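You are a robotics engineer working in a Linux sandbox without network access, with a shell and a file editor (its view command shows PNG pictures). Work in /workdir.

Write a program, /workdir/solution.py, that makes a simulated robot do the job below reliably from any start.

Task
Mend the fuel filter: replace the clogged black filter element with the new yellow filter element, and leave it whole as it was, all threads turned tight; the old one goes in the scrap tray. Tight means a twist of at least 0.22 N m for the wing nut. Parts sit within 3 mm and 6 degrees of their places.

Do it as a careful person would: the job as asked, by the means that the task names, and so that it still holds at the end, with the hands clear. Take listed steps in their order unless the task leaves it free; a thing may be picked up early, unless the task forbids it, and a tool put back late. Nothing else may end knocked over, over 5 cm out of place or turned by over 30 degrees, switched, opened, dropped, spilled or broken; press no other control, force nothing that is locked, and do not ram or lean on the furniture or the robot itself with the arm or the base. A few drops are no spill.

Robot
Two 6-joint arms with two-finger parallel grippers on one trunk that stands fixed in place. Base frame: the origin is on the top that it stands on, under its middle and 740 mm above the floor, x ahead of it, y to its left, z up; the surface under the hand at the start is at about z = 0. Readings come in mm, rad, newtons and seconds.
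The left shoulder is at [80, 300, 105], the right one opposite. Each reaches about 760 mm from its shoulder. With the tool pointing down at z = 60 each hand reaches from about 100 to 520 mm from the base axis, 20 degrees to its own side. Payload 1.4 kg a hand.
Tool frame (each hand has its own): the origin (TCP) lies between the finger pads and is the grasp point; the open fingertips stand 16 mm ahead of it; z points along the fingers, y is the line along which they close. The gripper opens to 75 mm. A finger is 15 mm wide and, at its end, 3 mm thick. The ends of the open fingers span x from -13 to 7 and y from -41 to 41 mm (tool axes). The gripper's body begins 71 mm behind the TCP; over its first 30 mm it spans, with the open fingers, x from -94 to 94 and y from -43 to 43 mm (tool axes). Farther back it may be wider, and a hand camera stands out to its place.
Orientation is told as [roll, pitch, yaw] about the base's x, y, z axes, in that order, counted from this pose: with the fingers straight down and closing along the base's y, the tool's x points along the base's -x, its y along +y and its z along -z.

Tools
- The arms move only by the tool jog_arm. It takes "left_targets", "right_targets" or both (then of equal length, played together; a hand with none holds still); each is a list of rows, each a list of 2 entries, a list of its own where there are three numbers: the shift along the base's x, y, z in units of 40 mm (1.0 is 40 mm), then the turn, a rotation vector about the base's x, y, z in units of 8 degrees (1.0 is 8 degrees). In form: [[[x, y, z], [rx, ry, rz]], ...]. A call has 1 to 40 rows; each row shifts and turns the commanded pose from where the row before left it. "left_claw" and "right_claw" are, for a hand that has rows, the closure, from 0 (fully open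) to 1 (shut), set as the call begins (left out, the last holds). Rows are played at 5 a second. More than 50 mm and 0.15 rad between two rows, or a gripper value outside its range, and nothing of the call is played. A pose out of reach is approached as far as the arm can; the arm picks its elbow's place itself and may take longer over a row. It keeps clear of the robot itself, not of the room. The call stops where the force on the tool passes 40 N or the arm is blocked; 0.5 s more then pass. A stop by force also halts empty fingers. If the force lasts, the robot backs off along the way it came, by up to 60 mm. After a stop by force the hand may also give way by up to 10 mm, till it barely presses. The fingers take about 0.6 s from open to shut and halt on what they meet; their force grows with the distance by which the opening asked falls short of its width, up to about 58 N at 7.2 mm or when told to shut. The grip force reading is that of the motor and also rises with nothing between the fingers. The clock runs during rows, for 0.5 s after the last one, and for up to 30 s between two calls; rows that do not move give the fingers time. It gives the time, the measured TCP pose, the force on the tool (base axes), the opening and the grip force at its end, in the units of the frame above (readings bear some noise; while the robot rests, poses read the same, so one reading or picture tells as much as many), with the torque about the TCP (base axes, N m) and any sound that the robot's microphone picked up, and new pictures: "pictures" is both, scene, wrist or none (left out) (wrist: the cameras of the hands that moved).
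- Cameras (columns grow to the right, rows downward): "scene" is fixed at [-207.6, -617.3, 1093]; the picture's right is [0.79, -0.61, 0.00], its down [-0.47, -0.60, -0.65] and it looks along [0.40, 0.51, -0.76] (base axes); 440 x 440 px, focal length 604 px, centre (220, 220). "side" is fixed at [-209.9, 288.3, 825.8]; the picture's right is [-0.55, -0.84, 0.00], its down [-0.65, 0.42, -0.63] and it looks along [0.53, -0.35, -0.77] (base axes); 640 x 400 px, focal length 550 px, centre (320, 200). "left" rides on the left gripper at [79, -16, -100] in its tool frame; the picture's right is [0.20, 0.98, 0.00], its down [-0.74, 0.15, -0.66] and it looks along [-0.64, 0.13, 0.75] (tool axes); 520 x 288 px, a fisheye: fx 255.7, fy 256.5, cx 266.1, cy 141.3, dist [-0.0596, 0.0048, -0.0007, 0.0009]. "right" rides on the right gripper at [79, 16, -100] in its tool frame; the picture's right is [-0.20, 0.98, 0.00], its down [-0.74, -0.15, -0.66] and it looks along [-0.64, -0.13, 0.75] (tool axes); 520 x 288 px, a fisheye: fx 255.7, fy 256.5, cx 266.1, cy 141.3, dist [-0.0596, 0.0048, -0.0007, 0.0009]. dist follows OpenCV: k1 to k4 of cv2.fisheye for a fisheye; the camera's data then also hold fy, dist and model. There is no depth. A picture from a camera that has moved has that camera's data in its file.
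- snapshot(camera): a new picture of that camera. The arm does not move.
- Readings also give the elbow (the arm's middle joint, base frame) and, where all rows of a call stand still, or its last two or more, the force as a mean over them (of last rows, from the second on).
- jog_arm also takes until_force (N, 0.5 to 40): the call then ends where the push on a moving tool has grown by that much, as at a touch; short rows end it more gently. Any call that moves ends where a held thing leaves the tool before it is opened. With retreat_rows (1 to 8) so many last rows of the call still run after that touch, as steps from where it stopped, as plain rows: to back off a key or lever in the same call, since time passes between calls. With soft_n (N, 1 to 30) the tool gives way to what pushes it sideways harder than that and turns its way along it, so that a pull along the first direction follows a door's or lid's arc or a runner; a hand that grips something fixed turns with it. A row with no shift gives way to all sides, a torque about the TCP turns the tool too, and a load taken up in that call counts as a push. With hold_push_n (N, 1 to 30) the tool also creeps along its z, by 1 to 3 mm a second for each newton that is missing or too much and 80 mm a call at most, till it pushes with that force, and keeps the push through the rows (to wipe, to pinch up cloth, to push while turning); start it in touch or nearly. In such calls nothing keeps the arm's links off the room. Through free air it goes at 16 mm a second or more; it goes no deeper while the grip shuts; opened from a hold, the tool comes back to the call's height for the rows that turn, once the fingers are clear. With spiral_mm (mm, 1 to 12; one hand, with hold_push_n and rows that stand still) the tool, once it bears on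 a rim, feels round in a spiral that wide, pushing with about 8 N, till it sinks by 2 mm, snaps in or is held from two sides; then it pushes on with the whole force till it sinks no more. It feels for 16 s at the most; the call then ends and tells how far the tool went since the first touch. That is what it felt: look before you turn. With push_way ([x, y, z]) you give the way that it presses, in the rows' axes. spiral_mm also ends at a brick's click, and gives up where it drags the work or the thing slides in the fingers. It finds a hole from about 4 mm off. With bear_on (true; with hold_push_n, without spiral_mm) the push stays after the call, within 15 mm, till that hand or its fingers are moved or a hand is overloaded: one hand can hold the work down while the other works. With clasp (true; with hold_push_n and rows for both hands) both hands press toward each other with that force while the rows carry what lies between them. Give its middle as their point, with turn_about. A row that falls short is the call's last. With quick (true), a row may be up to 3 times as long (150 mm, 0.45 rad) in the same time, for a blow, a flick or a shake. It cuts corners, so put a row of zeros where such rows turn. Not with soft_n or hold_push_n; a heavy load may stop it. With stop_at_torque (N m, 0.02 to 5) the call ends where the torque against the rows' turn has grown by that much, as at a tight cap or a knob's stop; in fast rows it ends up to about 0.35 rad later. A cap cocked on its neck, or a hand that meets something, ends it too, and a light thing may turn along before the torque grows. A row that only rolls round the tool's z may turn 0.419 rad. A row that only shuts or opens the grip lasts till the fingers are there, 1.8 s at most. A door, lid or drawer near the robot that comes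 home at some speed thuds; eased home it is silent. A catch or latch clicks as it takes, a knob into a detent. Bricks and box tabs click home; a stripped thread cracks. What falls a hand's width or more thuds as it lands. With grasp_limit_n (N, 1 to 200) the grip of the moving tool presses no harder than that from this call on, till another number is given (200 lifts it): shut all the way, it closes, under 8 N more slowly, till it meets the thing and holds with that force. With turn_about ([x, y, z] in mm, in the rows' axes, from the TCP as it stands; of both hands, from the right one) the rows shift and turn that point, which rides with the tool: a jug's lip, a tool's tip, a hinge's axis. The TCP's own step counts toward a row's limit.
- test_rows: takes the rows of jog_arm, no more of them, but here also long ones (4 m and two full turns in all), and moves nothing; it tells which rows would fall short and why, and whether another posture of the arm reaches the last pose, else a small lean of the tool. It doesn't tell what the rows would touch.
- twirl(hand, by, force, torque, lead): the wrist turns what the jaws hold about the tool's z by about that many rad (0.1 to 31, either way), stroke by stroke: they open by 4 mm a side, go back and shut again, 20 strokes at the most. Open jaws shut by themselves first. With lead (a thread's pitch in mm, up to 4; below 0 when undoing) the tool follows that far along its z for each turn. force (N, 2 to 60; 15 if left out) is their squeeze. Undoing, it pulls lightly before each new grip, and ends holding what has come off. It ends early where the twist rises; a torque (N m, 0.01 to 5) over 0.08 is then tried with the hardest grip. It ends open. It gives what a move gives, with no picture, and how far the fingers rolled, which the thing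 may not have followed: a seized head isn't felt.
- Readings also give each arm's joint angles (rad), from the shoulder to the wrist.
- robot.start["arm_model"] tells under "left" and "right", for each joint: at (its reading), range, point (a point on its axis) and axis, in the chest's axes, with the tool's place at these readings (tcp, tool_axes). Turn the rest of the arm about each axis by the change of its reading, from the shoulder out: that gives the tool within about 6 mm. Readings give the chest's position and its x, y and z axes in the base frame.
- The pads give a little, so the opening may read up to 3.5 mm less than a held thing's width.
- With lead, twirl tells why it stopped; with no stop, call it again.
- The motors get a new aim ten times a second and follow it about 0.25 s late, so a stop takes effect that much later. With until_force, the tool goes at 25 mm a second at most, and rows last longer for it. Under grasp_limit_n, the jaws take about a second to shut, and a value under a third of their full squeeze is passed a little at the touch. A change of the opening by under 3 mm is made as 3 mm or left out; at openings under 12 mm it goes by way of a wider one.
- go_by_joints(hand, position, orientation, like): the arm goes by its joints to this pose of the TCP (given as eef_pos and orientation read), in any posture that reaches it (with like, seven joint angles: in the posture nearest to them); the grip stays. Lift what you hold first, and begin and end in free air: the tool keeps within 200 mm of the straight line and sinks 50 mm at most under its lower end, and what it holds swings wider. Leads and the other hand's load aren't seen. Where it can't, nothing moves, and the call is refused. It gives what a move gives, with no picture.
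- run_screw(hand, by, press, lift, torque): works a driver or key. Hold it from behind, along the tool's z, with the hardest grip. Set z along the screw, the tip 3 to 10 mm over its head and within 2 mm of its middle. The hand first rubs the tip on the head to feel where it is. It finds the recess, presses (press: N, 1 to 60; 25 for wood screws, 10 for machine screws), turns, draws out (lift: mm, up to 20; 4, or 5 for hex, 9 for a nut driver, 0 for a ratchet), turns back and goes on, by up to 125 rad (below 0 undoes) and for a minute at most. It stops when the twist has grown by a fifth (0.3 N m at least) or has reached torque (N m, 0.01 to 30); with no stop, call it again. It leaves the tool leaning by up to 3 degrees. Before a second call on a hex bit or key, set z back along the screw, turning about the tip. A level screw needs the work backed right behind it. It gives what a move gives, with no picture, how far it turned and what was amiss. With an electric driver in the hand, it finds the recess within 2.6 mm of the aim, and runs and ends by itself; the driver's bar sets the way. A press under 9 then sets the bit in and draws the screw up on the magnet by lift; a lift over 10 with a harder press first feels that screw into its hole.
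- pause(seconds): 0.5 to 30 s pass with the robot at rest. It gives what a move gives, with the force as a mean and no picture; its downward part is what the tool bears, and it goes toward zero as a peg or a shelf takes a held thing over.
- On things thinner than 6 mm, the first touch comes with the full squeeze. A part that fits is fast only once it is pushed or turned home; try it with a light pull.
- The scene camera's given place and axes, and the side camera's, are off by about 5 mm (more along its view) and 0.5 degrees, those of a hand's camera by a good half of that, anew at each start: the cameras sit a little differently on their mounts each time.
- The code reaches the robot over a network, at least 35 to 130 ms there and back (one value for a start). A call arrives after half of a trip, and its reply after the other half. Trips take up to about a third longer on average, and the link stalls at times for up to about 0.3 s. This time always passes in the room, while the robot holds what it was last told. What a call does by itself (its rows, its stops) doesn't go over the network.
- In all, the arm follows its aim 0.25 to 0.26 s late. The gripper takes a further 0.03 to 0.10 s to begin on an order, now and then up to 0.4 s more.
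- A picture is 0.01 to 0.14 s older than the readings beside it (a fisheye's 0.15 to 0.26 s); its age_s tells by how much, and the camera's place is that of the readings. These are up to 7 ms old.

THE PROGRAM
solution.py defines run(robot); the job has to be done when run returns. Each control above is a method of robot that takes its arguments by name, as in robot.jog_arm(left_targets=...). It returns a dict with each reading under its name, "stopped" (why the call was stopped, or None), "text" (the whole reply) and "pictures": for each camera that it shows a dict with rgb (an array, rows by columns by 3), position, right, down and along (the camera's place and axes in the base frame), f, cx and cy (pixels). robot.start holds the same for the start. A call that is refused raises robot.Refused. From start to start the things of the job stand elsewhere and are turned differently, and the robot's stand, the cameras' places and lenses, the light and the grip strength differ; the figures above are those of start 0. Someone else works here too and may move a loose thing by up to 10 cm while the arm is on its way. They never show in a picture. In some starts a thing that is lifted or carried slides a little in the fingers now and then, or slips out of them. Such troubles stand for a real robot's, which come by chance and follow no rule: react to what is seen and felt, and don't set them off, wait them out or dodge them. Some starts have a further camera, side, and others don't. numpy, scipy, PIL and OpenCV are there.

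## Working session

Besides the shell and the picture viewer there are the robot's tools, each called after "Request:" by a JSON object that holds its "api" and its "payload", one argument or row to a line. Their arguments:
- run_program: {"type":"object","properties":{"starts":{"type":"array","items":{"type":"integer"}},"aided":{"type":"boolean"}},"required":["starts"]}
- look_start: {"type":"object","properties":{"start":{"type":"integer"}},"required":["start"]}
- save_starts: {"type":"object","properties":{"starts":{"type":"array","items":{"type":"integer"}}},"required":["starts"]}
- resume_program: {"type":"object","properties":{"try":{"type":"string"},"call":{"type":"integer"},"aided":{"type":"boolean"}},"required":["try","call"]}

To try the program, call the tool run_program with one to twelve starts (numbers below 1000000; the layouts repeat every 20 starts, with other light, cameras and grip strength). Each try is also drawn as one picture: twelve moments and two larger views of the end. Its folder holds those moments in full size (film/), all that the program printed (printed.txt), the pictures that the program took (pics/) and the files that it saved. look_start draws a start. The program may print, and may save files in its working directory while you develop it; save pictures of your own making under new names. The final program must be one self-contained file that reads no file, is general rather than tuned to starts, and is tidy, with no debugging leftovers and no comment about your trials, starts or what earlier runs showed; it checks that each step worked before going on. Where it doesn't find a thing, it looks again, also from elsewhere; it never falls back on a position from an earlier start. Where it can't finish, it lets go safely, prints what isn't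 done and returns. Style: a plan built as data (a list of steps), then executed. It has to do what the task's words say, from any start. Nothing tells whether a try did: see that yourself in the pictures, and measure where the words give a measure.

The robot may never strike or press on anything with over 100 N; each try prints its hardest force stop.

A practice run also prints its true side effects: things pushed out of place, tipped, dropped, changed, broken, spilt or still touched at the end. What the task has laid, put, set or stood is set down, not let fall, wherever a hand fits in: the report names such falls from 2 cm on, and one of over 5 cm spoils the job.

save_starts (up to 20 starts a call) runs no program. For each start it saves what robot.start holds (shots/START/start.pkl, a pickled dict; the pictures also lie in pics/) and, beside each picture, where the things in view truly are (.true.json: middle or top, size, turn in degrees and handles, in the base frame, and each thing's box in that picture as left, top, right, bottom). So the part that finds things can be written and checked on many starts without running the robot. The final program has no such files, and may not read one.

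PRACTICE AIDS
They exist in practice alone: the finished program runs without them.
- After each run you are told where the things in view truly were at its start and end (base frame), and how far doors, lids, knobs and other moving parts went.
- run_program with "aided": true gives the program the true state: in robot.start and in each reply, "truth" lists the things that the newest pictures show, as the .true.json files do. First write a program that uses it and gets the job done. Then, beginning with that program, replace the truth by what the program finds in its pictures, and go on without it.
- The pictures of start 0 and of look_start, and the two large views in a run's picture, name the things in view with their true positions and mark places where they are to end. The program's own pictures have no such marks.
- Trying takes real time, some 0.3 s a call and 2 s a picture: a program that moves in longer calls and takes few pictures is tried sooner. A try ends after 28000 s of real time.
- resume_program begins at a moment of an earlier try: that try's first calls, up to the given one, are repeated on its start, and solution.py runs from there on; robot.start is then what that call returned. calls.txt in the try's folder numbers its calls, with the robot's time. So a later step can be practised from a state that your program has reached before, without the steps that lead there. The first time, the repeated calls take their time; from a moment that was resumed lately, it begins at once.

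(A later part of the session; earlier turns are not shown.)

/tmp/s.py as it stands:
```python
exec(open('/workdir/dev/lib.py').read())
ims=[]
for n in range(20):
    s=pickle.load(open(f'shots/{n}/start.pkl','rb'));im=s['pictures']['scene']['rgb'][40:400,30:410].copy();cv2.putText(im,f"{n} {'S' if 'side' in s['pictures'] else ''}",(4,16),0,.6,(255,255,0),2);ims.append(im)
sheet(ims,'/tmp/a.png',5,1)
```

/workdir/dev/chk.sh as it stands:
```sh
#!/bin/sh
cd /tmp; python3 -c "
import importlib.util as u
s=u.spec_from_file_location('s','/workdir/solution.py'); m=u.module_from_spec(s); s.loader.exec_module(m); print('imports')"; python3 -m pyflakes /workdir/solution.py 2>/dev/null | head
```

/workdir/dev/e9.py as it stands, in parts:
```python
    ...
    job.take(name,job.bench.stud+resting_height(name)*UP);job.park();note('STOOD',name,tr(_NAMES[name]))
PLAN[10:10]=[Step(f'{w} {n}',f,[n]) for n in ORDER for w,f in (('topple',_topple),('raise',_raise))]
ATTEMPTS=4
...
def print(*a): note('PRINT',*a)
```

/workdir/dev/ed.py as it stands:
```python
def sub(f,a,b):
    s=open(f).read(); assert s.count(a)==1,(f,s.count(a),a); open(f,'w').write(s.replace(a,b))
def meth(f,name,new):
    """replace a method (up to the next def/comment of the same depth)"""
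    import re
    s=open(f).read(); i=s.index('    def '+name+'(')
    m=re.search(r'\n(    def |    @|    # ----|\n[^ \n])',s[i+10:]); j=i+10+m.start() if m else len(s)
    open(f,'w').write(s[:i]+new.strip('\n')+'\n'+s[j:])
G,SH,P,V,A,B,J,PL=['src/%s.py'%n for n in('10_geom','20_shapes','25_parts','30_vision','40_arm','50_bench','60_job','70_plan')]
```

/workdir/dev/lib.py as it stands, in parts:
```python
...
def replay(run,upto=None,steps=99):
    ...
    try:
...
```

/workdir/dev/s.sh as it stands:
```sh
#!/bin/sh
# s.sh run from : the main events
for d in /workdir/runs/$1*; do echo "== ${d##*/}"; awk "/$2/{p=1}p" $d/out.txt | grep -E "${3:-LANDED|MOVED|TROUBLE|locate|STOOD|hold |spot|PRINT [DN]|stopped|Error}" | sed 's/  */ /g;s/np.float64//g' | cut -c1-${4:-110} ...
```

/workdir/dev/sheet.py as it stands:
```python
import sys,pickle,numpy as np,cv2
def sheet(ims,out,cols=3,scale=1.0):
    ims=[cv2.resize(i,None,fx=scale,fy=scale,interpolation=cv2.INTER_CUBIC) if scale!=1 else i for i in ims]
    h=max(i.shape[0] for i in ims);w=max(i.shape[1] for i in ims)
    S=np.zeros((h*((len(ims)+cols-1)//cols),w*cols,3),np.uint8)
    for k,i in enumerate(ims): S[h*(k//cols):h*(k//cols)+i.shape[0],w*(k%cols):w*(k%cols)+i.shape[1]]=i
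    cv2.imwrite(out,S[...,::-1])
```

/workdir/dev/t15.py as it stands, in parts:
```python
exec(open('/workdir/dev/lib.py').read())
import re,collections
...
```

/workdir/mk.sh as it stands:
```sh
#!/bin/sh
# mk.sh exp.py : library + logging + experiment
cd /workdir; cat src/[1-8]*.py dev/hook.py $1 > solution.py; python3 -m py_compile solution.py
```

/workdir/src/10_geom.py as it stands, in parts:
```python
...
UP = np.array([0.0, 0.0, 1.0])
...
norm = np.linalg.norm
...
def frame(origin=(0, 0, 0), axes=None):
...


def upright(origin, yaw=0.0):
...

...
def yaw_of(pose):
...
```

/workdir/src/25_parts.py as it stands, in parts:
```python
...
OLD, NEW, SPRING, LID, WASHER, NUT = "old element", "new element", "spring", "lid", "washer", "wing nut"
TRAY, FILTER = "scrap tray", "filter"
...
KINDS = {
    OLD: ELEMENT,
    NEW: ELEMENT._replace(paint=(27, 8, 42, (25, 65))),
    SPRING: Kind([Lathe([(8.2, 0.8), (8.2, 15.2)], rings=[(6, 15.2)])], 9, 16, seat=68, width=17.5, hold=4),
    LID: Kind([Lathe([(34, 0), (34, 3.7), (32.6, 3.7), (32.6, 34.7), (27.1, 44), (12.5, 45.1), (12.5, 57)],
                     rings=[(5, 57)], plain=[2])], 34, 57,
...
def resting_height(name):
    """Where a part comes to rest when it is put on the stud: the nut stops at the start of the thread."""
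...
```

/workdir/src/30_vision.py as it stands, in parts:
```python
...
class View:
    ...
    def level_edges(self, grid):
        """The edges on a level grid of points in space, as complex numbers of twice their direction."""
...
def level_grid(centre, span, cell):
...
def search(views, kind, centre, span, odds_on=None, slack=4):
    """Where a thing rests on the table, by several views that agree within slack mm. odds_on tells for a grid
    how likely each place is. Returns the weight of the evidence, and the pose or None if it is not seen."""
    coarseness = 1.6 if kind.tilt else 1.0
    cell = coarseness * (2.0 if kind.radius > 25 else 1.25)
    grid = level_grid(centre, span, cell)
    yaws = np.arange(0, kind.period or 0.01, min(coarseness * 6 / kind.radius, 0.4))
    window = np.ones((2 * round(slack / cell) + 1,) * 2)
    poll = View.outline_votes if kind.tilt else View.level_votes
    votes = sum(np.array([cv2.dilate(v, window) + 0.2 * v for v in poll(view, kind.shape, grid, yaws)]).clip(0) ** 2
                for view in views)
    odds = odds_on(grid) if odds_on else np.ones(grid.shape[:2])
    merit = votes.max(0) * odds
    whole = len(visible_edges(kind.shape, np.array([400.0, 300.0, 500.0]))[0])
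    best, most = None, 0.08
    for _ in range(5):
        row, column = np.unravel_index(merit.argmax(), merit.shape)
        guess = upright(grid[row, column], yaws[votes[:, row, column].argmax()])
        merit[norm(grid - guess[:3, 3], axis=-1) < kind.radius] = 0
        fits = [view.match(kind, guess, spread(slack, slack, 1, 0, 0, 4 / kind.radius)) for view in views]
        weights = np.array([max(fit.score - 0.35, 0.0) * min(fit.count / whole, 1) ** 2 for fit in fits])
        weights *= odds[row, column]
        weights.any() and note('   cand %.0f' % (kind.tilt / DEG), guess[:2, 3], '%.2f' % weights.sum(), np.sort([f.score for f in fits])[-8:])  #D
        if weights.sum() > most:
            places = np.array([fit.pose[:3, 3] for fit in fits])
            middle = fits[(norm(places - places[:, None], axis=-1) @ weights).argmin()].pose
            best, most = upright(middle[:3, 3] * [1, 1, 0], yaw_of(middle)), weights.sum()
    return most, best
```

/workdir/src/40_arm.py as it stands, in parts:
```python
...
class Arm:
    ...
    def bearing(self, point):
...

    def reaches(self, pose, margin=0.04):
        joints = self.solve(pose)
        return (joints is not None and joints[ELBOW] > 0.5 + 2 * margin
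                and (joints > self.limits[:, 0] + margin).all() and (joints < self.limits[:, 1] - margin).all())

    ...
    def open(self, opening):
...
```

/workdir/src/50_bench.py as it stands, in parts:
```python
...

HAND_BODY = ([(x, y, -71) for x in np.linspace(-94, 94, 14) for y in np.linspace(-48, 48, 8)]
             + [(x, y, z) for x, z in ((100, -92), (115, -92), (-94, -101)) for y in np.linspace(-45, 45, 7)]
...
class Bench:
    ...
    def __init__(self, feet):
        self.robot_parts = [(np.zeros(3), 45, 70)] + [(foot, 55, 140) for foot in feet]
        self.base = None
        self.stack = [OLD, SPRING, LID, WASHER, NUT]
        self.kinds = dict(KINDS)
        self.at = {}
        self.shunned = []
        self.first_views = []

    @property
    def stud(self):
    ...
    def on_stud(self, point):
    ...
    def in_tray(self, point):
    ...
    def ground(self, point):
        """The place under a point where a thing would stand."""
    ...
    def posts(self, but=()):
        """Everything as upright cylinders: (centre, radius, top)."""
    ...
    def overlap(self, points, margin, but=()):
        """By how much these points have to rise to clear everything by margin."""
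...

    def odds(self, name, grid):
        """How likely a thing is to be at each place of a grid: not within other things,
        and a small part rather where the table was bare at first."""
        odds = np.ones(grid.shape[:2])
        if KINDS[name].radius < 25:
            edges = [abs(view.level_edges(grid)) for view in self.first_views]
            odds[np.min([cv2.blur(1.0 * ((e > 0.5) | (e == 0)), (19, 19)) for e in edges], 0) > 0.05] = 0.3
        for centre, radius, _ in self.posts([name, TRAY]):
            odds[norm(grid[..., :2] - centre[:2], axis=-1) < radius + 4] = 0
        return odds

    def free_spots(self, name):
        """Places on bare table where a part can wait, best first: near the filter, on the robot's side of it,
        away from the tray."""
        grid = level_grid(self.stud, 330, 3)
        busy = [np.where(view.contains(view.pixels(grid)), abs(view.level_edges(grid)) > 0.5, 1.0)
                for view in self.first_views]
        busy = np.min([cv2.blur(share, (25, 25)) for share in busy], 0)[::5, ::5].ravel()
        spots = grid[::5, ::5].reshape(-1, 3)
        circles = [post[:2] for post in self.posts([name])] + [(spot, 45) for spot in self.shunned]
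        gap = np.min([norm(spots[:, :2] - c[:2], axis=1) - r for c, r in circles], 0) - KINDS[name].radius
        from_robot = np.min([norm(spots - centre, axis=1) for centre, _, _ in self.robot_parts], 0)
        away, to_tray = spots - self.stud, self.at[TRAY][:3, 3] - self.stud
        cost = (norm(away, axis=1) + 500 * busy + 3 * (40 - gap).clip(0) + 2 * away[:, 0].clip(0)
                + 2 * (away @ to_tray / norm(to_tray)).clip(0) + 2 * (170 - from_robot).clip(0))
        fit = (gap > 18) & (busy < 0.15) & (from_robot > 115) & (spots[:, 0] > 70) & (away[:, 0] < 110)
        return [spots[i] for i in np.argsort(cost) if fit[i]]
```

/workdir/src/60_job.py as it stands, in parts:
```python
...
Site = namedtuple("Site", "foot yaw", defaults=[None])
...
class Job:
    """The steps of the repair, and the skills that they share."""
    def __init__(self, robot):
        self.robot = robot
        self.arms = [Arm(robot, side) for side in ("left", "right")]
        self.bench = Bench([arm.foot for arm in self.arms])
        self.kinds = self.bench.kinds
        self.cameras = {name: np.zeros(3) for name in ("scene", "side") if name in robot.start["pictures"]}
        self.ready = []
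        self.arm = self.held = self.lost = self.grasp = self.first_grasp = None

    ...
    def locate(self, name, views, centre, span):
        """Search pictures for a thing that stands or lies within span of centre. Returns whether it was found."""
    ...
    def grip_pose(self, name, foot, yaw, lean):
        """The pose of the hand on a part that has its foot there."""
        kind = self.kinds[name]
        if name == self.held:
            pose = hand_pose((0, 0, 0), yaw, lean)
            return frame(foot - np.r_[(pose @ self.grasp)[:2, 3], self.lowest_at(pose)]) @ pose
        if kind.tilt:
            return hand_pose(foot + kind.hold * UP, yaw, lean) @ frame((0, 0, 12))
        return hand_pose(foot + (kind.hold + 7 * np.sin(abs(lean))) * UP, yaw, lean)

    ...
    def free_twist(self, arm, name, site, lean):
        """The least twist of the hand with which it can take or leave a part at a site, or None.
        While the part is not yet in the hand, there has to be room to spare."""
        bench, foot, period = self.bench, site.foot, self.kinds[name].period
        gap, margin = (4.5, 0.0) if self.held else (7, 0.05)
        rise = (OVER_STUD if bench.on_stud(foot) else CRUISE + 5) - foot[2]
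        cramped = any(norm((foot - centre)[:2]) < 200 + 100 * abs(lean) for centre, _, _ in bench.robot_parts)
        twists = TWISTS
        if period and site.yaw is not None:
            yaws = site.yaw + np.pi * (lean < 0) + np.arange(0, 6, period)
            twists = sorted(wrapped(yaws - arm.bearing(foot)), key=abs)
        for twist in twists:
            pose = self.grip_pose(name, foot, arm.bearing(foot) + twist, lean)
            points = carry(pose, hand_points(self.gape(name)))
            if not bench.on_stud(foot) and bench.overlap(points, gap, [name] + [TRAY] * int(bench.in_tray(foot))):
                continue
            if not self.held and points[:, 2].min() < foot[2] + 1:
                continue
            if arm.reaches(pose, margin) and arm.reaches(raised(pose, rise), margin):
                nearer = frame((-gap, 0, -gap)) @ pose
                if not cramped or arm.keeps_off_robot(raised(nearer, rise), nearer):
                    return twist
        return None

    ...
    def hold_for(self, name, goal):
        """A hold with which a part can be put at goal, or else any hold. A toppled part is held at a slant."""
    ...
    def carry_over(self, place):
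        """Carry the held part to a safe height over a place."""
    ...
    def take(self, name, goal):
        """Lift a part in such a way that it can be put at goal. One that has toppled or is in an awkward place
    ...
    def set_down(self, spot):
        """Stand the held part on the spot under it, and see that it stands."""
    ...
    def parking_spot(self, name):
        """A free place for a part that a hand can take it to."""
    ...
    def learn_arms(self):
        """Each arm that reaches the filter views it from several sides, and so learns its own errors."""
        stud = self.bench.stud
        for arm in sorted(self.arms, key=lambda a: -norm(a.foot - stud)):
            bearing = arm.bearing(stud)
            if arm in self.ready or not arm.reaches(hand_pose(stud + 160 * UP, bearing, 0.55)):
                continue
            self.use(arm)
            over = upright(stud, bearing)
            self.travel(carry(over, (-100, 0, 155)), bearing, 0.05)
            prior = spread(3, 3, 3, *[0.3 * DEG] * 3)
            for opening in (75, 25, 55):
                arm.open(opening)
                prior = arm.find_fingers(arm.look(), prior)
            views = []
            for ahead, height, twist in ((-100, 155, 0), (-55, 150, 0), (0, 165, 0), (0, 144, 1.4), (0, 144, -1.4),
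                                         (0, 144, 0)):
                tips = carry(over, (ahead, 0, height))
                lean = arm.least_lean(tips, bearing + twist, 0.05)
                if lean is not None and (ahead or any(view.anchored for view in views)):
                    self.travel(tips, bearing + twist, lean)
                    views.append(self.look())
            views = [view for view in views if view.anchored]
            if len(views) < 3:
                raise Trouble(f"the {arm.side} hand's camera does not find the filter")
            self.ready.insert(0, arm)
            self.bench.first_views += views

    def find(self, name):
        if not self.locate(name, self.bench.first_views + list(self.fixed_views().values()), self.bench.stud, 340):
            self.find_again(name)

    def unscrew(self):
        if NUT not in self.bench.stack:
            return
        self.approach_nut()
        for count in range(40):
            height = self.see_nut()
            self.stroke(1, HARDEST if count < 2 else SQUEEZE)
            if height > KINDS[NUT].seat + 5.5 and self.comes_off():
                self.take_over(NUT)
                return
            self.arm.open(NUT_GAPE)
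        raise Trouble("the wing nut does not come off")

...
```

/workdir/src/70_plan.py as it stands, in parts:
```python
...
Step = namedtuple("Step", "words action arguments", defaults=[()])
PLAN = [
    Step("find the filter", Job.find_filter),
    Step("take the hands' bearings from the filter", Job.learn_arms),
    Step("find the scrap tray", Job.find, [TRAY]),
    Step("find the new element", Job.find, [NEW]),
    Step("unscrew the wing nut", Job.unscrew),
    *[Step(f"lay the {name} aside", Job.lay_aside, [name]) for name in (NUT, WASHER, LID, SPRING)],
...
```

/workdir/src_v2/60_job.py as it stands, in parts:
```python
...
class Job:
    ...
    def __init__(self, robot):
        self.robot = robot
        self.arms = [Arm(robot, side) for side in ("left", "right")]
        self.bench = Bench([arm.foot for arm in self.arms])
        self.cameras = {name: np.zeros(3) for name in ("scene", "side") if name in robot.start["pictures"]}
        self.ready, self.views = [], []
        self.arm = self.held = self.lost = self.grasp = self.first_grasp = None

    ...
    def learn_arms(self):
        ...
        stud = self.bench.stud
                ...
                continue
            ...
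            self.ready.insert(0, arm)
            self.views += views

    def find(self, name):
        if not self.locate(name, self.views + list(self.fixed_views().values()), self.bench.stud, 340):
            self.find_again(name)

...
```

View /tmp/a.png

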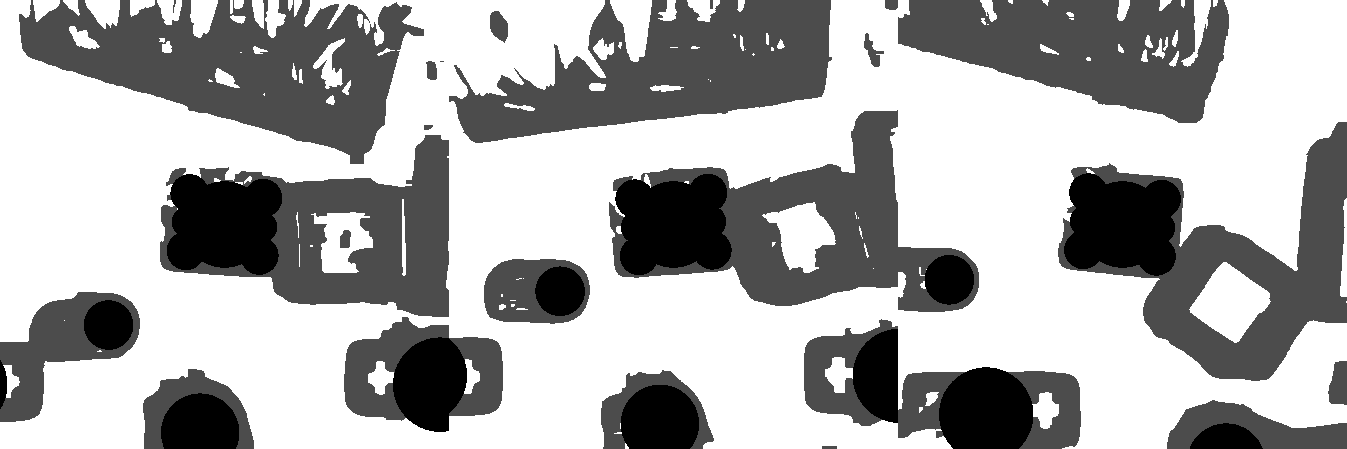

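```bash
cd /workdir && cat > /tmp/e.py <<'E'
exec(open('dev/ed.py').read())
sub(V,"axis=-1) < kind.radius] = 0","axis=-1) < kind.radius + 8] = 0")
s=open(B).read()
i=s.index("    def odds(")
s=s[:i]+'''    def map_table(self, views):
        """Note where the table is bare: there at least one view shows no edges. The new element counts as gone."""
        grid = level_grid(self.stud, MAP_SPAN, MAP_CELL)
        edges = (abs(view.level_edges(grid)) for view in views)
        self.busy = np.min([cv2.blur(np.float32((e > 0.5) | (e == 0)), (11, 11)) for e in edges], 0)
        self.busy[norm(grid - self.at[NEW][:3, 3], axis=-1) < 50] = 0

    def busy_at(self, points, cells=1):
        """The share of the table round each point that showed edges at first."""
        index = ((points - self.stud)[..., :2] + MAP_SPAN) / MAP_CELL
        columns, rows = np.moveaxis(index.round().astype(int).clip(0, len(self.busy) - 1), -1, 0)
        return cv2.blur(self.busy, (cells, cells))[rows, columns]

    def has_room(self, points, name, foot, gap):
        """Whether a hand, given by its points, is clear of everything else while it is at a part."""
        if self.on_stud(foot):
            return True
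        low_and_wide = points[(points[:, 2] < 60) & (norm(points - foot, axis=1) > 100) & (points[:, 0] > 150)]
        return not (self.overlap(points, gap, [name] + [TRAY] * int(self.in_tray(foot)))
                    or (self.busy_at(low_and_wide) > 0.1).any())

    def odds(self, name, grid):
        """How likely a thing is to be at each place of a grid: not within other things,
        and a small part rather where the table was bare."""
        odds = np.ones(grid.shape[:2])
        if KINDS[name].radius < 25:
            odds[self.busy_at(grid) > 0.05] = 0.3
        for centre, radius, _ in self.posts([name, TRAY]):
            odds[norm(grid[..., :2] - centre[:2], axis=-1) < radius + 4] = 0
        return odds

    def free_spots(self, name):
        """Places on bare table where a part can wait, best first: near the filter, on the robot's side of it,
        away from the tray."""
        spots = level_grid(self.stud, 330, 15).reshape(-1, 3)
        busy = self.busy_at(spots, 31)
'''+s[s.index("        circles = [post"):]
s=s.replace("        self.first_views = []\n","        self.busy = None\n").replace("HAND_BODY = (","MAP_SPAN, MAP_CELL = 420, 2\nHAND_BODY = (",1)
open(B,'w').write(s)
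sub(J,"self.ready = []","self.ready, self.views = [], []")
sub(J,"self.bench.first_views += views","self.views += views")
sub(J,"self.locate(name, self.bench.first_views + list","self.locate(name, self.views + list")
sub(J,'''            if not bench.on_stud(foot) and bench.overlap(points, gap, [name] + [TRAY] * int(bench.in_tray(foot))):
                continue
            if not self.held and points[:, 2].min() < foot[2] + 1:
                continue
''','''            if not bench.has_room(points, name, foot, gap) or (not self.held and points[:, 2].min() < foot[2] + 1):
                continue
''')
sub(J,'''    def unscrew(self):''','''    def survey(self):
        self.bench.map_table(self.views)

    def unscrew(self):''')
sub(PL,'''    Step("unscrew''','''    Step("see where the table is bare", Job.survey),
    Step("unscrew''')
sub('dev/e9.py',"PLAN[10:10]","PLAN[11:11]")
sub(J,"@ frame((0, 0, 12))","@ frame((0, 0, 9))")
E
python3 /tmp/e.py; cat > /tmp/a.py <<'E'
exec(open('dev/lib.py').read())
import sys
for s in sys.argv[1:]:
    job=replay('022_start'+s,None,5);note=lambda *a:None;b=job.bench
    job.rest=lambda:None
    im=np.dstack([(255-b.busy.clip(0,.2)*900).astype(np.uint8)]*3).copy()
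    job.arm=min(job.ready,key=lambda arm: norm(arm.foot-b.stud));out=[]
    for n in (NUT,WASHER,LID,SPRING):
        sp=job.parking_spot(n);b.stack.remove(n);b.at[n]=upright(sp,job.arm.bearing(sp))
    for n in (OLD,NEW,SPRING,LID,WASHER,NUT):
        u=((b.at[n][:2,3]-b.stud[:2]+MAP_SPAN)/MAP_CELL).astype(int);cv2.circle(im,tuple(map(int,u)),int(KINDS[n].radius/2),(0,0,255),1)
        h=job.hold_for(n,b.ground(b.at[TRAY][:3,3]) if n==OLD else b.stud+resting_height(n)*UP);job.arm=h.arm;b.at.pop(n)
        out.append('%s %.2f %s'%(h.arm.side[0],h.lean,np.round(h.twists,1).tolist()))
    print(s,' | '.join(out));cv2.imwrite(f'/tmp/m{s}.png',im.transpose(1,0,2)[::-1,::-1][70:370,50:380])
E
python3 /tmp/a.py 42 43 44 45 46 47 & python3 /tmp/a.py 48 49 50 51 52 53; wait; python3 -c "
import cv2,numpy as np
a=[cv2.imread(f'/tmp/m{s}.png') for s in range(42,54)]
cv2.imwrite('/tmp/a.png',np.vstack([np.hstack(a[i:i+4]) for i in (0,4,8)]))"
```

```text
48 r 0.20 [0, 0] | l 0.15 [0, 0] | l 0.10 [0, 0] | r 0.25 [0, 0] | l 0.10 [0.4, 0.0] | l 0.10 [0.0, 0.0]
49 l 0.15 [0, 0] | l 0.15 [0, 0] | l 0.05 [0.8, 0.0] | l 0.20 [0.8, 0.0] | l 0.05 [0, 0] | l 0.05 [0.0, 0.0]
42 r 0.15 [0, 0] | r 0.15 [0, 0] | r 0.10 [0, 0] | l 0.25 [0, 0] | l 0.10 [0, 0] | l 0.10 [-1.1, 0.0]
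43 l 0.20 [0, 0] | l 0.20 [-0.4, 0.0] | l 0.05 [0, 0] | l 0.20 [0.8, 0.0] | l 0.05 [0, 0] | l 0.05 [0.0, 0.0]
44 r 0.10 [0, 0] | r 0.10 [0, 0] | r 0.05 [0, 0] | r 0.25 [0, 0] | r 0.05 [0, 0] | r 0.05 [0.0, 0.0]
45 l 0.20 [0, 0] | l 0.15 [0, 0] | l 0.05 [0.4, 0.0] | l 0.20 [0, 0] | l 0.05 [0, 0] | l 0.05 [0.0, 0.0]
46 r 0.25 [0, 0] | l 0.05 [0, 0] | l 0.05 [-0.8, 0.0] | l 0.10 [0.8, 0.0] | l 0.05 [0, 0] | l 0.05 [0.0, 0.0]
47 l 0.05 [0, 0] | l 0.05 [0.8, 0.0] | l 0.05 [0.8, 0.0] | l 0.15 [0.8, 0.0] | l 0.05 [0.8, 0.0] | l 0.05 [0.0, 0.0]Traceback (most recent call last):
  File "/tmp/a.py", line 4, in <module>
    job=replay('022_start'+s,None,5);note=lambda *a:None;b=job.bench
  File "<string>", line 48, in replay
  File "<string>", line 1650, in attempt
  File "<string>", line 1543, in find
  File "<string>", line 939, in fixed_views
  File "<string>", line 41, in call
AssertionError: (39, 'snapshot')
[ WARN:0@0.018] global loadsave.cpp:275 findDecoder imread_('/tmp/m50.png'): can't open/read file: check file path/integrity
[ WARN:0@0.018] global loadsave.cpp:275 findDecoder imread_('/tmp/m51.png'): can't open/read file: check file path/integrity
[ WARN:0@0.018] global loadsave.cpp:275 findDecoder imread_('/tmp/m52.png'): can't open/read file: check file path/integrity
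[ WARN:0@0.018] global loadsave.cpp:275 findDecoder imread_('/tmp/m53.png'): can't open/read file: check file path/integrity
Traceback (most recent call last):
  File "<string>", line 4, in <module>
    cv2.imwrite('/tmp/a.png',np.vstack([np.hstack(a[i:i+4]) for i in (0,4,8)]))
                             ~~~~~~~~~^^^^^^^^^^^^^^^^^^^^^^^^^^^^^^^^^^^^^^^^
ValueError: all the input arrays must have same number of dimensions, but the array at index 0 has 3 dimension(s) and the array at index 2 has 2 dimension(s)
```

View /tmp/a.png

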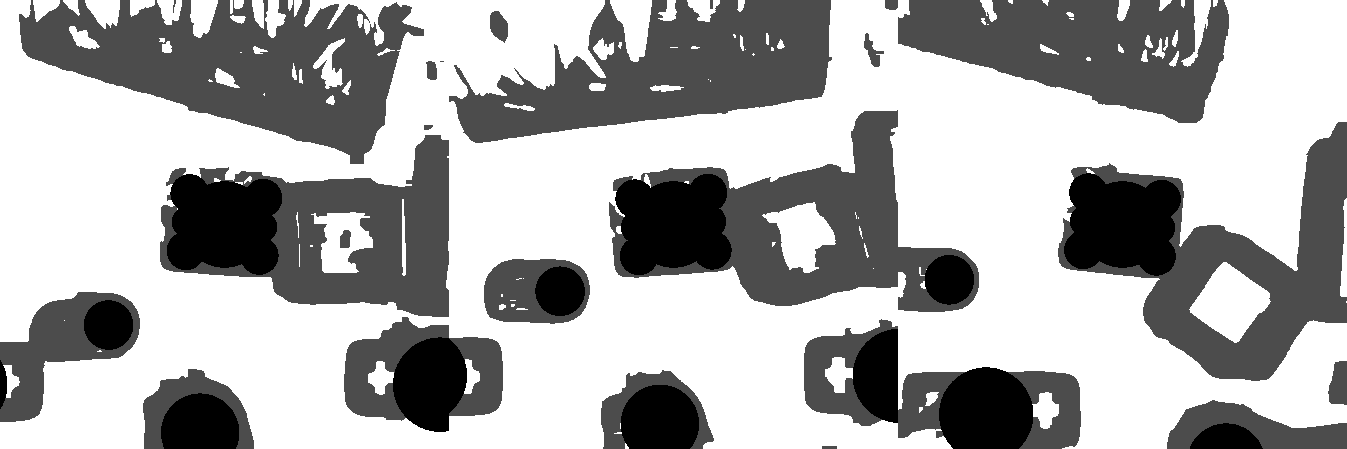

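```bash
cd /workdir && sed -i 's/margin=0.04)/margin=0.03)/; s/> 0.5 + 2 \* margin/> 0.54 + 2 * margin/' src/40_arm.py; rm /tmp/a.png; python3 /tmp/a.py 50 51 & python3 /tmp/a.py 52 53; wait; python3 -c "
import cv2,numpy as np
a=[cv2.imread(f'/tmp/m{s}.png') for s in range(42,54)]
cv2.imwrite('/tmp/a.png',np.vstack([np.hstack(a[i:i+4]) for i in (0,4,8)]))"
```

```text
52 r 0.10 [0, 0] | r 0.15 [-0.4, 0.0] | r 0.05 [0, 0] | r 0.20 [0, 0] | r 0.05 [0, 0] | r 0.05 [0.0, 0.0]
53 r 0.20 [0, 0] | r 0.20 [0, 0] | r 0.10 [0, 0] | l 0.25 [0, 0] | l 0.10 [0, 0] | l 0.10 [-1.2, 0.0]
50 r 0.15 [0, 0] | l 0.15 [0, 0] | l 0.10 [0, 0] | l 0.25 [0.8, 0.0] | l 0.10 [0, 0] | l 0.10 [0.0, 0.0]
51 r 0.20 [0, 0] | l 0.25 [0, 0] | r 0.10 [-0.4, 0.0] | r 0.25 [0, 0] | r 0.10 [0, 0] | r 0.10 [0.0, 0.0]
```

View /tmp/a.png

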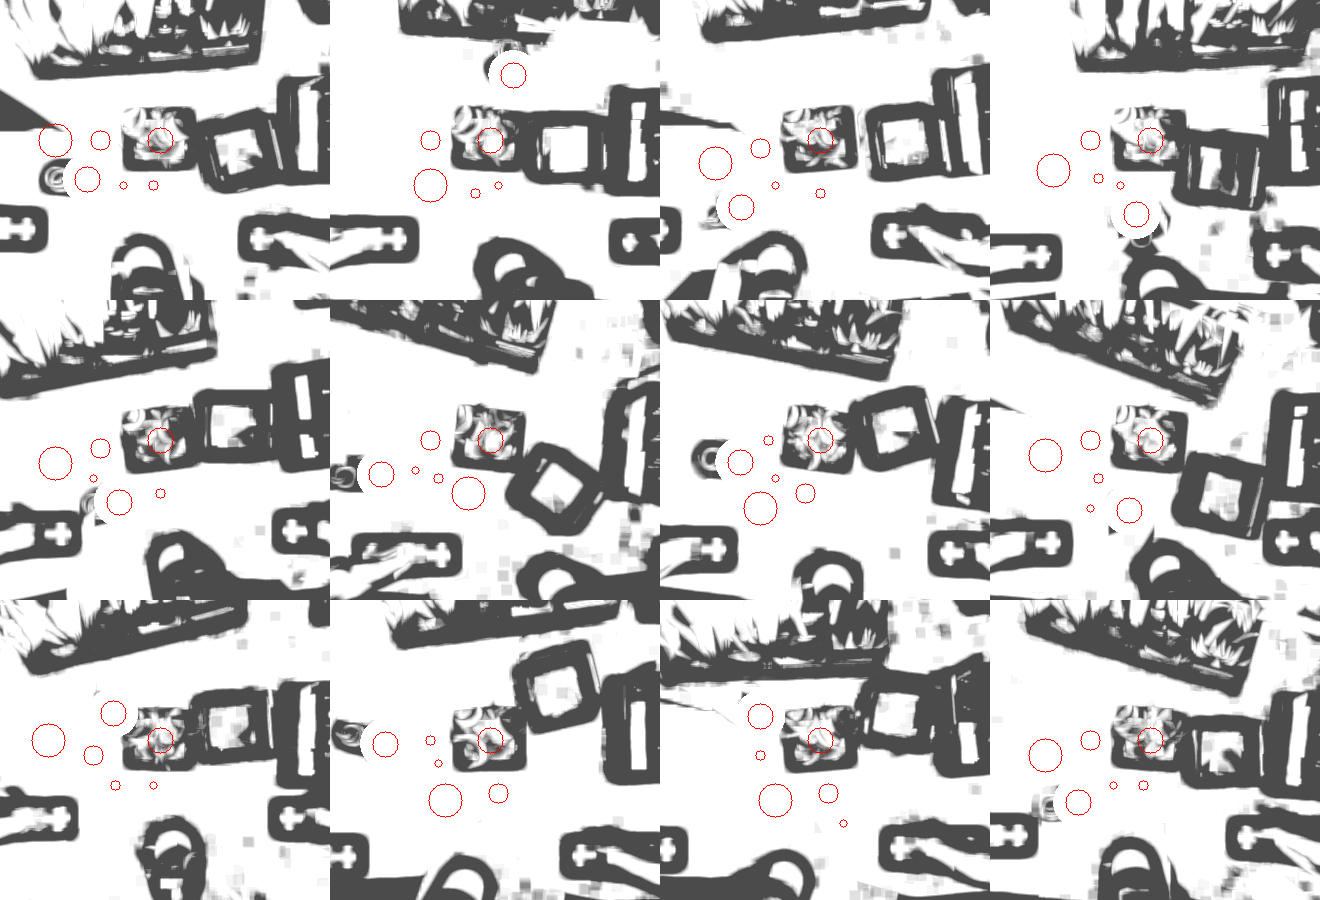

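```bash
cd /workdir && cat > dev/e8.py <<'E'
# the test rig parks parts at odd places and then misremembers them, to practise finding them again
_rng=np.random.default_rng()
def _odd(job,name):
    b=job.bench;here=b.at[name][:3,3].copy()
    job.take(name,here);arm=job.arm
    for _ in range(300):
        a=_rng.uniform(0,6.3);s=b.ground(here+_rng.uniform(50,100)*np.array([np.cos(a),np.sin(a),0]))
        gap=min(norm((s-c)[:2])-r for c,r,_ in b.posts([name]))-KINDS[name].radius
        if gap>8 and b.busy_at(s,25)<.1 and job.free_twist(arm,name,Site(s),job.held_lean) is not None: break
    else: s=here
    job.carry_over(s);job.set_down(s);_WAS[name]=here
_WAS={}
def _forget(job,name):
    b=job.bench;here=b.at[name][:3,3].copy()
    for _ in range(300):
        a=_rng.uniform(0,6.3);s=b.ground(here+_rng.uniform(15,100)*np.array([np.cos(a),np.sin(a),0]))
        gap=min(norm((s-c)[:2])-r for c,r,_ in b.posts([name]))-KINDS[name].radius
        if gap>20 and s[0]>110 and b.busy_at(s,25)<.1: break
    b.at[name]=upright(s,yaw_of(b.at[name])+_rng.uniform(-.8,.8));note('MOVED',name,here[:2].round(),(here-s)[:2].round())
_new=[]
for st in PLAN[11:16]: _new+=[Step('forget',_forget,st.arguments),st]
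PLAN[11:16]=[Step('odd',_odd,[n]) for n in (NEW,LID,NUT,WASHER,SPRING)]+_new
ATTEMPTS=4
import builtins as _b
def note(*a): _b.print(f"[{len(LOG)}]", *a, file=_out, flush=True)
def print(*a): note('PRINT',*a)
E
./mk.sh dev/e8.py; dev/chk.sh; sed -i 's/|stopped|Error/|stopped in.*(force|block|left the)|Error/' dev/s.sh
```

```text
imports
```

Request:
{"api": "run_program", "payload": {
  "starts": [54,55,56,57,58,59],
  "aided": true
}}

```text
start 54: the program ran to its end; ended at 1021 s after 519 calls; force stops 0; side effects: none; picture: runs/025_start54/film.png
truly, at the start (base frame, mm): yellow filter element middle [210.0, 104.0, 25.0], turned -9.0 degrees; filter lid middle [248.0, -84.0, 73.0], turned -85.0 degrees; nylon sealing washer middle [248.0, -84.0, 105.0], turned -85.0 degrees; wing nut middle [248.0, -84.0, 120.0], turned -85.0 degrees; scrap top [184.0, -230.0, 4.0], turned -94.0 degrees; pump barrel middle [347.0, -344.0, 36.0], turned -85.0 degrees; pump barrel middle [302.0, -348.0, 36.0], turned -85.0 degrees; delivery valve middle [351.0, -400.0, 23.0], turned -85.0 degrees; pump barrel middle [257.0, -351.0, 36.0], turned -85.0 degrees; delivery valve middle [306.0, -403.0, 23.0], turned -85.0 degrees; copper washer middle [355.0, -452.0, 21.0], turned -85.0 degrees; parts board middle [286.0, -427.0, 22.0], turned -85.0 degrees; delivery valve middle [262.0, -407.0, 23.0], turned -85.0 degrees; copper washer middle [311.0, -455.0, 21.0], turned -85.0 degrees; pump barrel middle [212.0, -355.0, 36.0], turned -85.0 degrees; valve spring middle [359.0, -501.0, 22.0], turned -85.0 degrees
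truly, at the end (base frame, mm): yellow filter element middle [136.0, 105.0, 25.0], turned -25.0 degrees; element spring middle [164.0, 69.0, 8.0], turned -137.0 degrees; filter lid middle [84.0, -76.0, 29.0], turned -51.0 degrees; nylon sealing washer middle [215.0, 73.0, 4.0], turned -67.0 degrees; wing nut middle [341.0, 16.0, 10.0], turned 48.0 degrees; clogged black filter element middle [186.0, -231.0, 29.0], turned -38.0 degrees; scrap top [184.0, -230.0, 4.0], turned -94.0 degrees; pump barrel middle [257.0, -351.0, 36.0], turned -85.0 degrees; pump barrel middle [302.0, -348.0, 36.0], turned -85.0 degrees; pump barrel middle [212.0, -355.0, 36.0], turned -85.0 degrees; pump barrel middle [347.0, -344.0, 36.0], turned -85.0 degrees; delivery valve middle [262.0, -407.0, 23.0], turned -85.0 degrees; delivery valve middle [306.0, -403.0, 23.0], turned -85.0 degrees; parts board middle [286.0, -427.0, 22.0], turned -85.0 degrees; delivery valve middle [217.0, -410.0, 23.0], turned -85.0 degrees; delivery valve middle [351.0, -400.0, 23.0], turned -85.0 degrees

start 55: the program ran to its end; ended at 1475 s after 734 calls; force stops 0; side effects: none; picture: runs/025_start55/film.png
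truly, at the start (base frame, mm): yellow filter element middle [121.0, 46.0, 25.0], turned 86.0 degrees; filter lid middle [258.0, -14.0, 73.0], turned -92.0 degrees; nylon sealing washer middle [258.0, -14.0, 105.0], turned -92.0 degrees; wing nut middle [258.0, -14.0, 120.0], turned -92.0 degrees; scrap top [296.0, -150.0, 4.0], turned -85.0 degrees; pump barrel middle [327.0, -284.0, 36.0], turned -92.0 degrees; delivery valve middle [325.0, -340.0, 23.0], turned -92.0 degrees; pump barrel middle [282.0, -282.0, 36.0], turned -92.0 degrees; copper washer middle [323.0, -392.0, 21.0], turned -92.0 degrees; delivery valve middle [280.0, -338.0, 23.0], turned -92.0 degrees; pump barrel middle [237.0, -281.0, 36.0], turned -92.0 degrees; copper washer middle [278.0, -390.0, 21.0], turned -92.0 degrees; parts board middle [257.0, -359.0, 22.0], turned -92.0 degrees; valve spring middle [322.0, -442.0, 22.0], turned -92.0 degrees; delivery valve middle [235.0, -337.0, 23.0], turned -92.0 degrees; scrap tray middle [296.0, -150.0, 15.0], turned -85.0 degrees
truly, at the end (base frame, mm): filter lid middle [258.0, -14.0, 73.0], turned -87.0 degrees; nylon sealing washer middle [257.0, -14.0, 105.0], turned -92.0 degrees; wing nut middle [258.0, -14.0, 120.0], turned -125.0 degrees; clogged black filter element middle [294.0, -148.0, 29.0], turned -115.0 degrees; scrap top [296.0, -150.0, 4.0], turned -85.0 degrees; pump barrel middle [282.0, -282.0, 36.0], turned -92.0 degrees; pump barrel middle [237.0, -281.0, 36.0], turned -92.0 degrees; delivery valve middle [280.0, -338.0, 23.0], turned -92.0 degrees; pump barrel middle [327.0, -284.0, 36.0], turned -92.0 degrees; delivery valve middle [235.0, -337.0, 23.0], turned -92.0 degrees; copper washer middle [278.0, -390.0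, 21.0], turned -92.0 degrees; parts board middle [257.0, -359.0, 22.0], turned -92.0 degrees; delivery valve middle [325.0, -340.0, 23.0], turned -92.0 degrees; copper washer middle [233.0, -389.0, 21.0], turned -92.0 degrees; copper washer middle [323.0, -392.0, 21.0], turned -92.0 degrees; pump barrel middle [192.0, -279.0, 36.0], turned -92.0 degrees

start 56: the program ran to its end; ended at 634 s after 365 calls; force stops 0; side effects: ff spring is still touched; picture: runs/025_start56/film.png
truly, at the start (base frame, mm): yellow filter element middle [150.0, 137.0, 25.0], turned -51.0 degrees; filter lid middle [222.0, 33.0, 73.0], turned -93.0 degrees; nylon sealing washer middle [222.0, 33.0, 105.0], turned -93.0 degrees; wing nut middle [222.0, 33.0, 120.0], turned -93.0 degrees; scrap top [164.0, -117.0, 4.0], turned -90.0 degrees; pump barrel middle [287.0, -238.0, 36.0], turned -93.0 degrees; delivery valve middle [284.0, -294.0, 23.0], turned -93.0 degrees; copper washer middle [282.0, -346.0, 21.0], turned -93.0 degrees; valve spring middle [279.0, -395.0, 22.0], turned -93.0 degrees; pump barrel middle [242.0, -236.0, 36.0], turned -93.0 degrees; delivery valve middle [239.0, -292.0, 23.0], turned -93.0 degrees; copper washer middle [237.0, -343.0, 21.0], turned -93.0 degrees; parts board middle [216.0, -312.0, 22.0], turned -93.0 degrees; valve spring middle [234.0, -393.0, 22.0], turned -93.0 degrees; pump barrel middle [197.0, -233.0, 36.0], turned -93.0 degrees; delivery valve middle [194.0, -289.0, 23.0], turned -93.0 degrees
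truly, at the end (base frame, mm): yellow filter element middle [150.0, 137.0, 25.0], turned -51.0 degrees; element spring middle [276.0, -342.0, 157.0], turned -168.0 degrees; filter lid middle [218.0, 298.0, 29.0], turned 12.0 degrees; nylon sealing washer middle [205.0, 211.0, 4.0], turned -20.0 degrees; wing nut middle [236.0, 150.0, 10.0], turned -41.0 degrees; clogged black filter element middle [222.0, 33.0, 43.0], turned -93.0 degrees; scrap top [164.0, -117.0, 4.0], turned -90.0 degrees; copper washer middle [282.0, -346.0, 21.0], turned -93.0 degrees; copper washer middle [237.0, -343.0, 21.0], turned -93.0 degrees; valve spring middle [279.0, -395.0, 22.0], turned -93.0 degrees; delivery valve middle [284.0, -294.0, 23.0], turned -93.0 degrees; valve spring middle [234.0, -393.0, 22.0], turned -93.0 degrees; delivery valve middle [239.0, -292.0, 23.0], turned -93.0 degrees; pump barrel middle [287.0, -238.0, 36.0], turned -93.0 degrees; copper washer middle [192.0, -341.0, 21.0], turned -93.0 degrees; pump barrel middle [242.0, -236.0, 36.0], turned -93.0 degrees

start 57: the program ran to its end; ended at 1556 s after 754 calls; force stops 1, the hardest at 299 N; side effects: none; picture: runs/025_start57/film.png
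truly, at the start (base frame, mm): yellow filter element middle [241.0, 148.0, 25.0], turned -25.0 degrees; filter lid middle [243.0, -22.0, 73.0], turned -96.0 degrees; nylon sealing washer middle [243.0, -22.0, 105.0], turned -96.0 degrees; wing nut middle [243.0, -22.0, 120.0], turned -96.0 degrees; scrap top [240.0, -164.0, 4.0], turned -95.0 degrees; pump barrel middle [293.0, -295.0, 36.0], turned -96.0 degrees; delivery valve middle [287.0, -351.0, 23.0], turned -96.0 degrees; pump barrel middle [248.0, -291.0, 36.0], turned -96.0 degrees; copper washer middle [282.0, -403.0, 21.0], turned -96.0 degrees; delivery valve middle [242.0, -346.0, 23.0], turned -96.0 degrees; pump barrel middle [203.0, -286.0, 36.0], turned -96.0 degrees; copper washer middle [237.0, -398.0, 21.0], turned -96.0 degrees; parts board middle [217.0, -366.0, 22.0], turned -96.0 degrees; valve spring middle [276.0, -452.0, 22.0], turned -96.0 degrees; delivery valve middle [197.0, -342.0, 23.0], turned -96.0 degrees; scrap tray middle [240.0, -164.0, 15.0], turned -95.0 degrees
truly, at the end (base frame, mm): filter lid middle [243.0, -22.0, 73.0], turned -96.0 degrees; nylon sealing washer middle [243.0, -21.0, 105.0], turned -58.0 degrees; wing nut middle [243.0, -22.0, 120.0], turned -125.0 degrees; clogged black filter element middle [237.0, -163.0, 29.0], turned -118.0 degrees; scrap top [240.0, -164.0, 4.0], turned -95.0 degrees; pump barrel middle [248.0, -291.0, 36.0], turned -96.0 degrees; pump barrel middle [293.0, -295.0, 36.0], turned -96.0 degrees; delivery valve middle [242.0, -346.0, 23.0], turned -96.0 degrees; delivery valve middle [287.0, -351.0, 23.0], turned -96.0 degrees; pump barrel middle [203.0, -286.0, 36.0], turned -96.0 degrees; copper washer middle [237.0,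 -398.0, 21.0], turned -96.0 degrees; copper washer middle [282.0, -403.0, 21.0], turned -96.0 degrees; parts board middle [217.0, -366.0, 22.0], turned -96.0 degrees; delivery valve middle [197.0, -342.0, 23.0], turned -96.0 degrees; copper washer middle [192.0, -393.0, 21.0], turned -96.0 degrees; pump barrel middle [158.0, -281.0, 36.0], turned -96.0 degrees

start 58: the program ran to its end; ended at 1429 s after 716 calls; force stops 0; side effects: none; picture: runs/025_start58/film.png
truly, at the start (base frame, mm): yellow filter element middle [251.0, 165.0, 25.0], turned 50.0 degrees; filter lid middle [267.0, 12.0, 73.0], turned -92.0 degrees; nylon sealing washer middle [267.0, 12.0, 105.0], turned -92.0 degrees; wing nut middle [267.0, 12.0, 120.0], turned -92.0 degrees; scrap top [294.0, -143.0, 4.0], turned -95.0 degrees; pump barrel middle [334.0, -258.0, 36.0], turned -92.0 degrees; delivery valve middle [332.0, -314.0, 23.0], turned -92.0 degrees; copper washer middle [330.0, -366.0, 21.0], turned -92.0 degrees; pump barrel middle [289.0, -256.0, 36.0], turned -92.0 degrees; delivery valve middle [287.0, -312.0, 23.0], turned -92.0 degrees; copper washer middle [285.0, -364.0, 21.0], turned -92.0 degrees; valve spring middle [328.0, -416.0, 22.0], turned -92.0 degrees; parts board middle [264.0, -333.0, 22.0], turned -92.0 degrees; pump barrel middle [244.0, -254.0, 36.0], turned -92.0 degrees; delivery valve middle [242.0, -310.0, 23.0], turned -92.0 degrees; valve spring middle [283.0, -414.0, 22.0], turned -92.0 degrees
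truly, at the end (base frame, mm): filter lid middle [267.0, 12.0, 73.0], turned -41.0 degrees; nylon sealing washer middle [266.0, 12.0, 105.0], turned -69.0 degrees; wing nut middle [267.0, 12.0, 120.0], turned -55.0 degrees; clogged black filter element middle [292.0, -144.0, 29.0], turned -115.0 degrees; scrap top [294.0, -143.0, 4.0], turned -95.0 degrees; copper washer middle [285.0, -364.0, 21.0], turned -92.0 degrees; copper washer middle [240.0, -362.0, 21.0], turned -92.0 degrees; delivery valve middle [287.0, -312.0, 23.0], turned -92.0 degrees; delivery valve middle [242.0, -310.0, 23.0], turned -92.0 degrees; pump barrel middle [289.0, -256.0, 36.0], turned -92.0 degrees; parts board middle [264.0, -333.0, 22.0], turned -92.0 degrees; pump barrel middle [244.0, -254.0, 36.0], turned -92.0 degrees; copper washer middle [330.0, -366.0, 21.0], turned -92.0 degrees; valve spring middle [283.0, -414.0, 22.0], turned -92.0 degrees; delivery valve middle [332.0, -314.0, 23.0], turned -92.0 degrees; valve spring middle [238.0, -412.0, 22.0], turned -92.0 degrees

start 59: the program ran to its end; ended at 962 s after 528 calls; force stops 0; side effects: none; picture: runs/025_start59/film.png
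truly, at the start (base frame, mm): yellow filter element middle [136.0, 3.0, 25.0], turned -12.0 degrees; filter lid middle [246.0, 48.0, 73.0], turned -85.0 degrees; nylon sealing washer middle [246.0, 48.0, 105.0], turned -85.0 degrees; wing nut middle [246.0, 48.0, 120.0], turned -85.0 degrees; scrap top [237.0, -116.0, 4.0], turned -82.0 degrees; copper washer middle [359.0, -318.0, 21.0], turned -85.0 degrees; delivery valve middle [354.0, -266.0, 23.0], turned -85.0 degrees; valve spring middle [363.0, -368.0, 22.0], turned -85.0 degrees; pump barrel middle [348.0, -210.0, 36.0], turned -85.0 degrees; copper washer middle [314.0, -322.0, 21.0], turned -85.0 degrees; delivery valve middle [309.0, -271.0, 23.0], turned -85.0 degrees; valve spring middle [319.0, -372.0, 22.0], turned -85.0 degrees; pump barrel middle [303.0, -215.0, 36.0], turned -85.0 degrees; parts board middle [289.0, -295.0, 22.0], turned -85.0 degrees; copper washer middle [269.0, -327.0, 21.0], turned -85.0 degrees; delivery valve middle [264.0, -275.0, 23.0], turned -85.0 degrees
truly, at the end (base frame, mm): yellow filter element middle [246.0, 47.0, 43.0], turned 33.0 degrees; element spring middle [80.0, 151.0, 8.0], turned -62.0 degrees; filter lid middle [304.0, 257.0, 29.0], turned 5.0 degrees; nylon sealing washer middle [166.0, 64.0, 4.0], turned -143.0 degrees; wing nut middle [306.0, 137.0, 10.0], turned -33.0 degrees; clogged black filter element middle [236.0, -118.0, 29.0], turned -101.0 degrees; scrap top [237.0, -116.0, 4.0], turned -82.0 degrees; copper washer middle [269.0, -327.0, 21.0], turned -85.0 degrees; valve spring middle [274.0, -376.0, 22.0], turned -85.0 degrees; copper washer middle [314.0, -322.0, 21.0], turned -85.0 degrees; valve spring middle [319.0, -372.0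, 22.0], turned -85.0 degrees; copper washer middle [224.0, -331.0, 21.0], turned -85.0 degrees; valve spring middle [229.0, -381.0, 22.0], turned -85.0 degrees; delivery valve middle [264.0, -275.0, 23.0], turned -85.0 degrees; delivery valve middle [309.0, -271.0, 23.0], turned -85.0 degrees; delivery valve middle [219.0, -279.0, 23.0], turned -85.0 degrees
```

```bash
cd /workdir && dev/s.sh 025 "STEP unscrew" "MOVED|TROUBLE|locate|PRINT [DN]|Error" 90
```

```text
== 025_start54
[382] TROUBLE the spring is not between the fingers
[414] locate spring 0 err [-0.6 0.4 0. ] tilt 0/0
[432] locate spring 0 err [-0.6 0.7 0. ] tilt 0/0
[450] locate spring 0 err [-0.5 0.4 0. ] tilt 0/0
[468] locate spring 0 err [-0.5 -0.1 0. ] tilt 0/0
[468] TROUBLE the spring is not where it was seen
[487] locate spring 0 err [-0.7 0.5 0. ] tilt 0/0
[505] locate spring 0 err [-0.8 0.6 0. ] tilt 0/0
[516] TROUBLE the spring is not between the fingers
[519] PRINT Not done: odd; forget; put the new element on the stud; forget; put the spring
== 025_start55
[357] MOVED new element [ 49. 104.] [-72. 59.]
[378] locate new element 0 err [-0.3 1.7 0. ] tilt 0/0
[412] MOVED spring [158. 159.] [-76. 6.]
[426] locate spring 0 err [0.6 0.5 0. ] tilt 0/0
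[464] MOVED lid [ 125. -113.] [ -5. -92.]
[489] locate lid 0 err [ 0.5 0.7 -0.5] tilt 0/0
[523] MOVED washer [246. 195.] [34. -3.]
[543] locate washer 0 err [0.9 0.5 0. ] tilt 0/0
[567] MOVED wing nut [107. 131.] [-6. 92.]
[585] locate wing nut 0 err [-0.3 0.8 0.5] tilt 0/0
[734] PRINT Done: the filter has its new element, the wing nut is tight, the old element i
== 025_start56
[287] TROUBLE the right hand does not get to [ 74. 151. 81.]
[309] TROUBLE the right hand does not get to [ 75. 151. 81.]
[320] TROUBLE the right hand does not get to [ 74. 151. 81.]
[365] PRINT Not done: lay the spring aside; put the old element in the scrap tray; odd; od
== 025_start57
[280] locate new element 0 err [0.1 1.5 0. ] tilt 0/0
[410] MOVED new element [302. 105.] [-44. -74.]
[425] locate new element 0 err [-0.2 0.6 0. ] tilt 0/0
[451] MOVED spring [234. 112.] [-47. -77.]
[465] locate spring 0 err [0.3 1.4 0. ] tilt 0/0
[499] MOVED lid [136. -62.] [ 20. -11.]
[521] locate lid 0 err [-0.3 0.1 -0.5] tilt 0/0
[549] MOVED washer [177. 126.] [56. 38.]
[565] locate washer 0 err [-0.7 -0.4 0. ] tilt 0/0
[597] MOVED wing nut [115. 32.] [-39. -69.]
[614] locate wing nut 0 err [0.3 0.3 0.5] tilt 0/0
[754] PRINT Done: the filter has its new element, the wing nut is tight, the old element i
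== 025_start58
[387] MOVED new element [200. 232.] [ 16. -64.]
[408] locate new element 0 err [-0.1 -0.3 0. ] tilt 0/0
[443] MOVED spring [248. 203.] [-14. 42.]
[457] locate spring 0 err [0.5 0.8 0. ] tilt 0/0
[483] MOVED lid [99. 48.] [-16. -11.]
[522] MOVED washer [177. 151.] [-63. 20.]
[536] locate washer 0 err [1.2 0.8 0. ] tilt 0/0
[562] MOVED wing nut [131. -40.] [-37. -64.]
[578] locate wing nut 0 err [-1. -0.8 0.5] tilt 0/0
[716] PRINT Done: the filter has its new element, the wing nut is tight, the old element i
== 025_start59
[411] MOVED new element [134. -52.] [-11. -64.]
[429] locate new element 0 err [-1.5 -0.1 0. ] tilt 0/0
[458] MOVED spring [ 78. 152.] [-50. 57.]
[473] locate spring 0 err [ 0.6 -1.3 0. ] tilt 0/0
[487] TROUBLE something is in the way of the right hand
[528] PRINT Not done: put the spring on the stud; forget; put the lid on the stud; forget;
```

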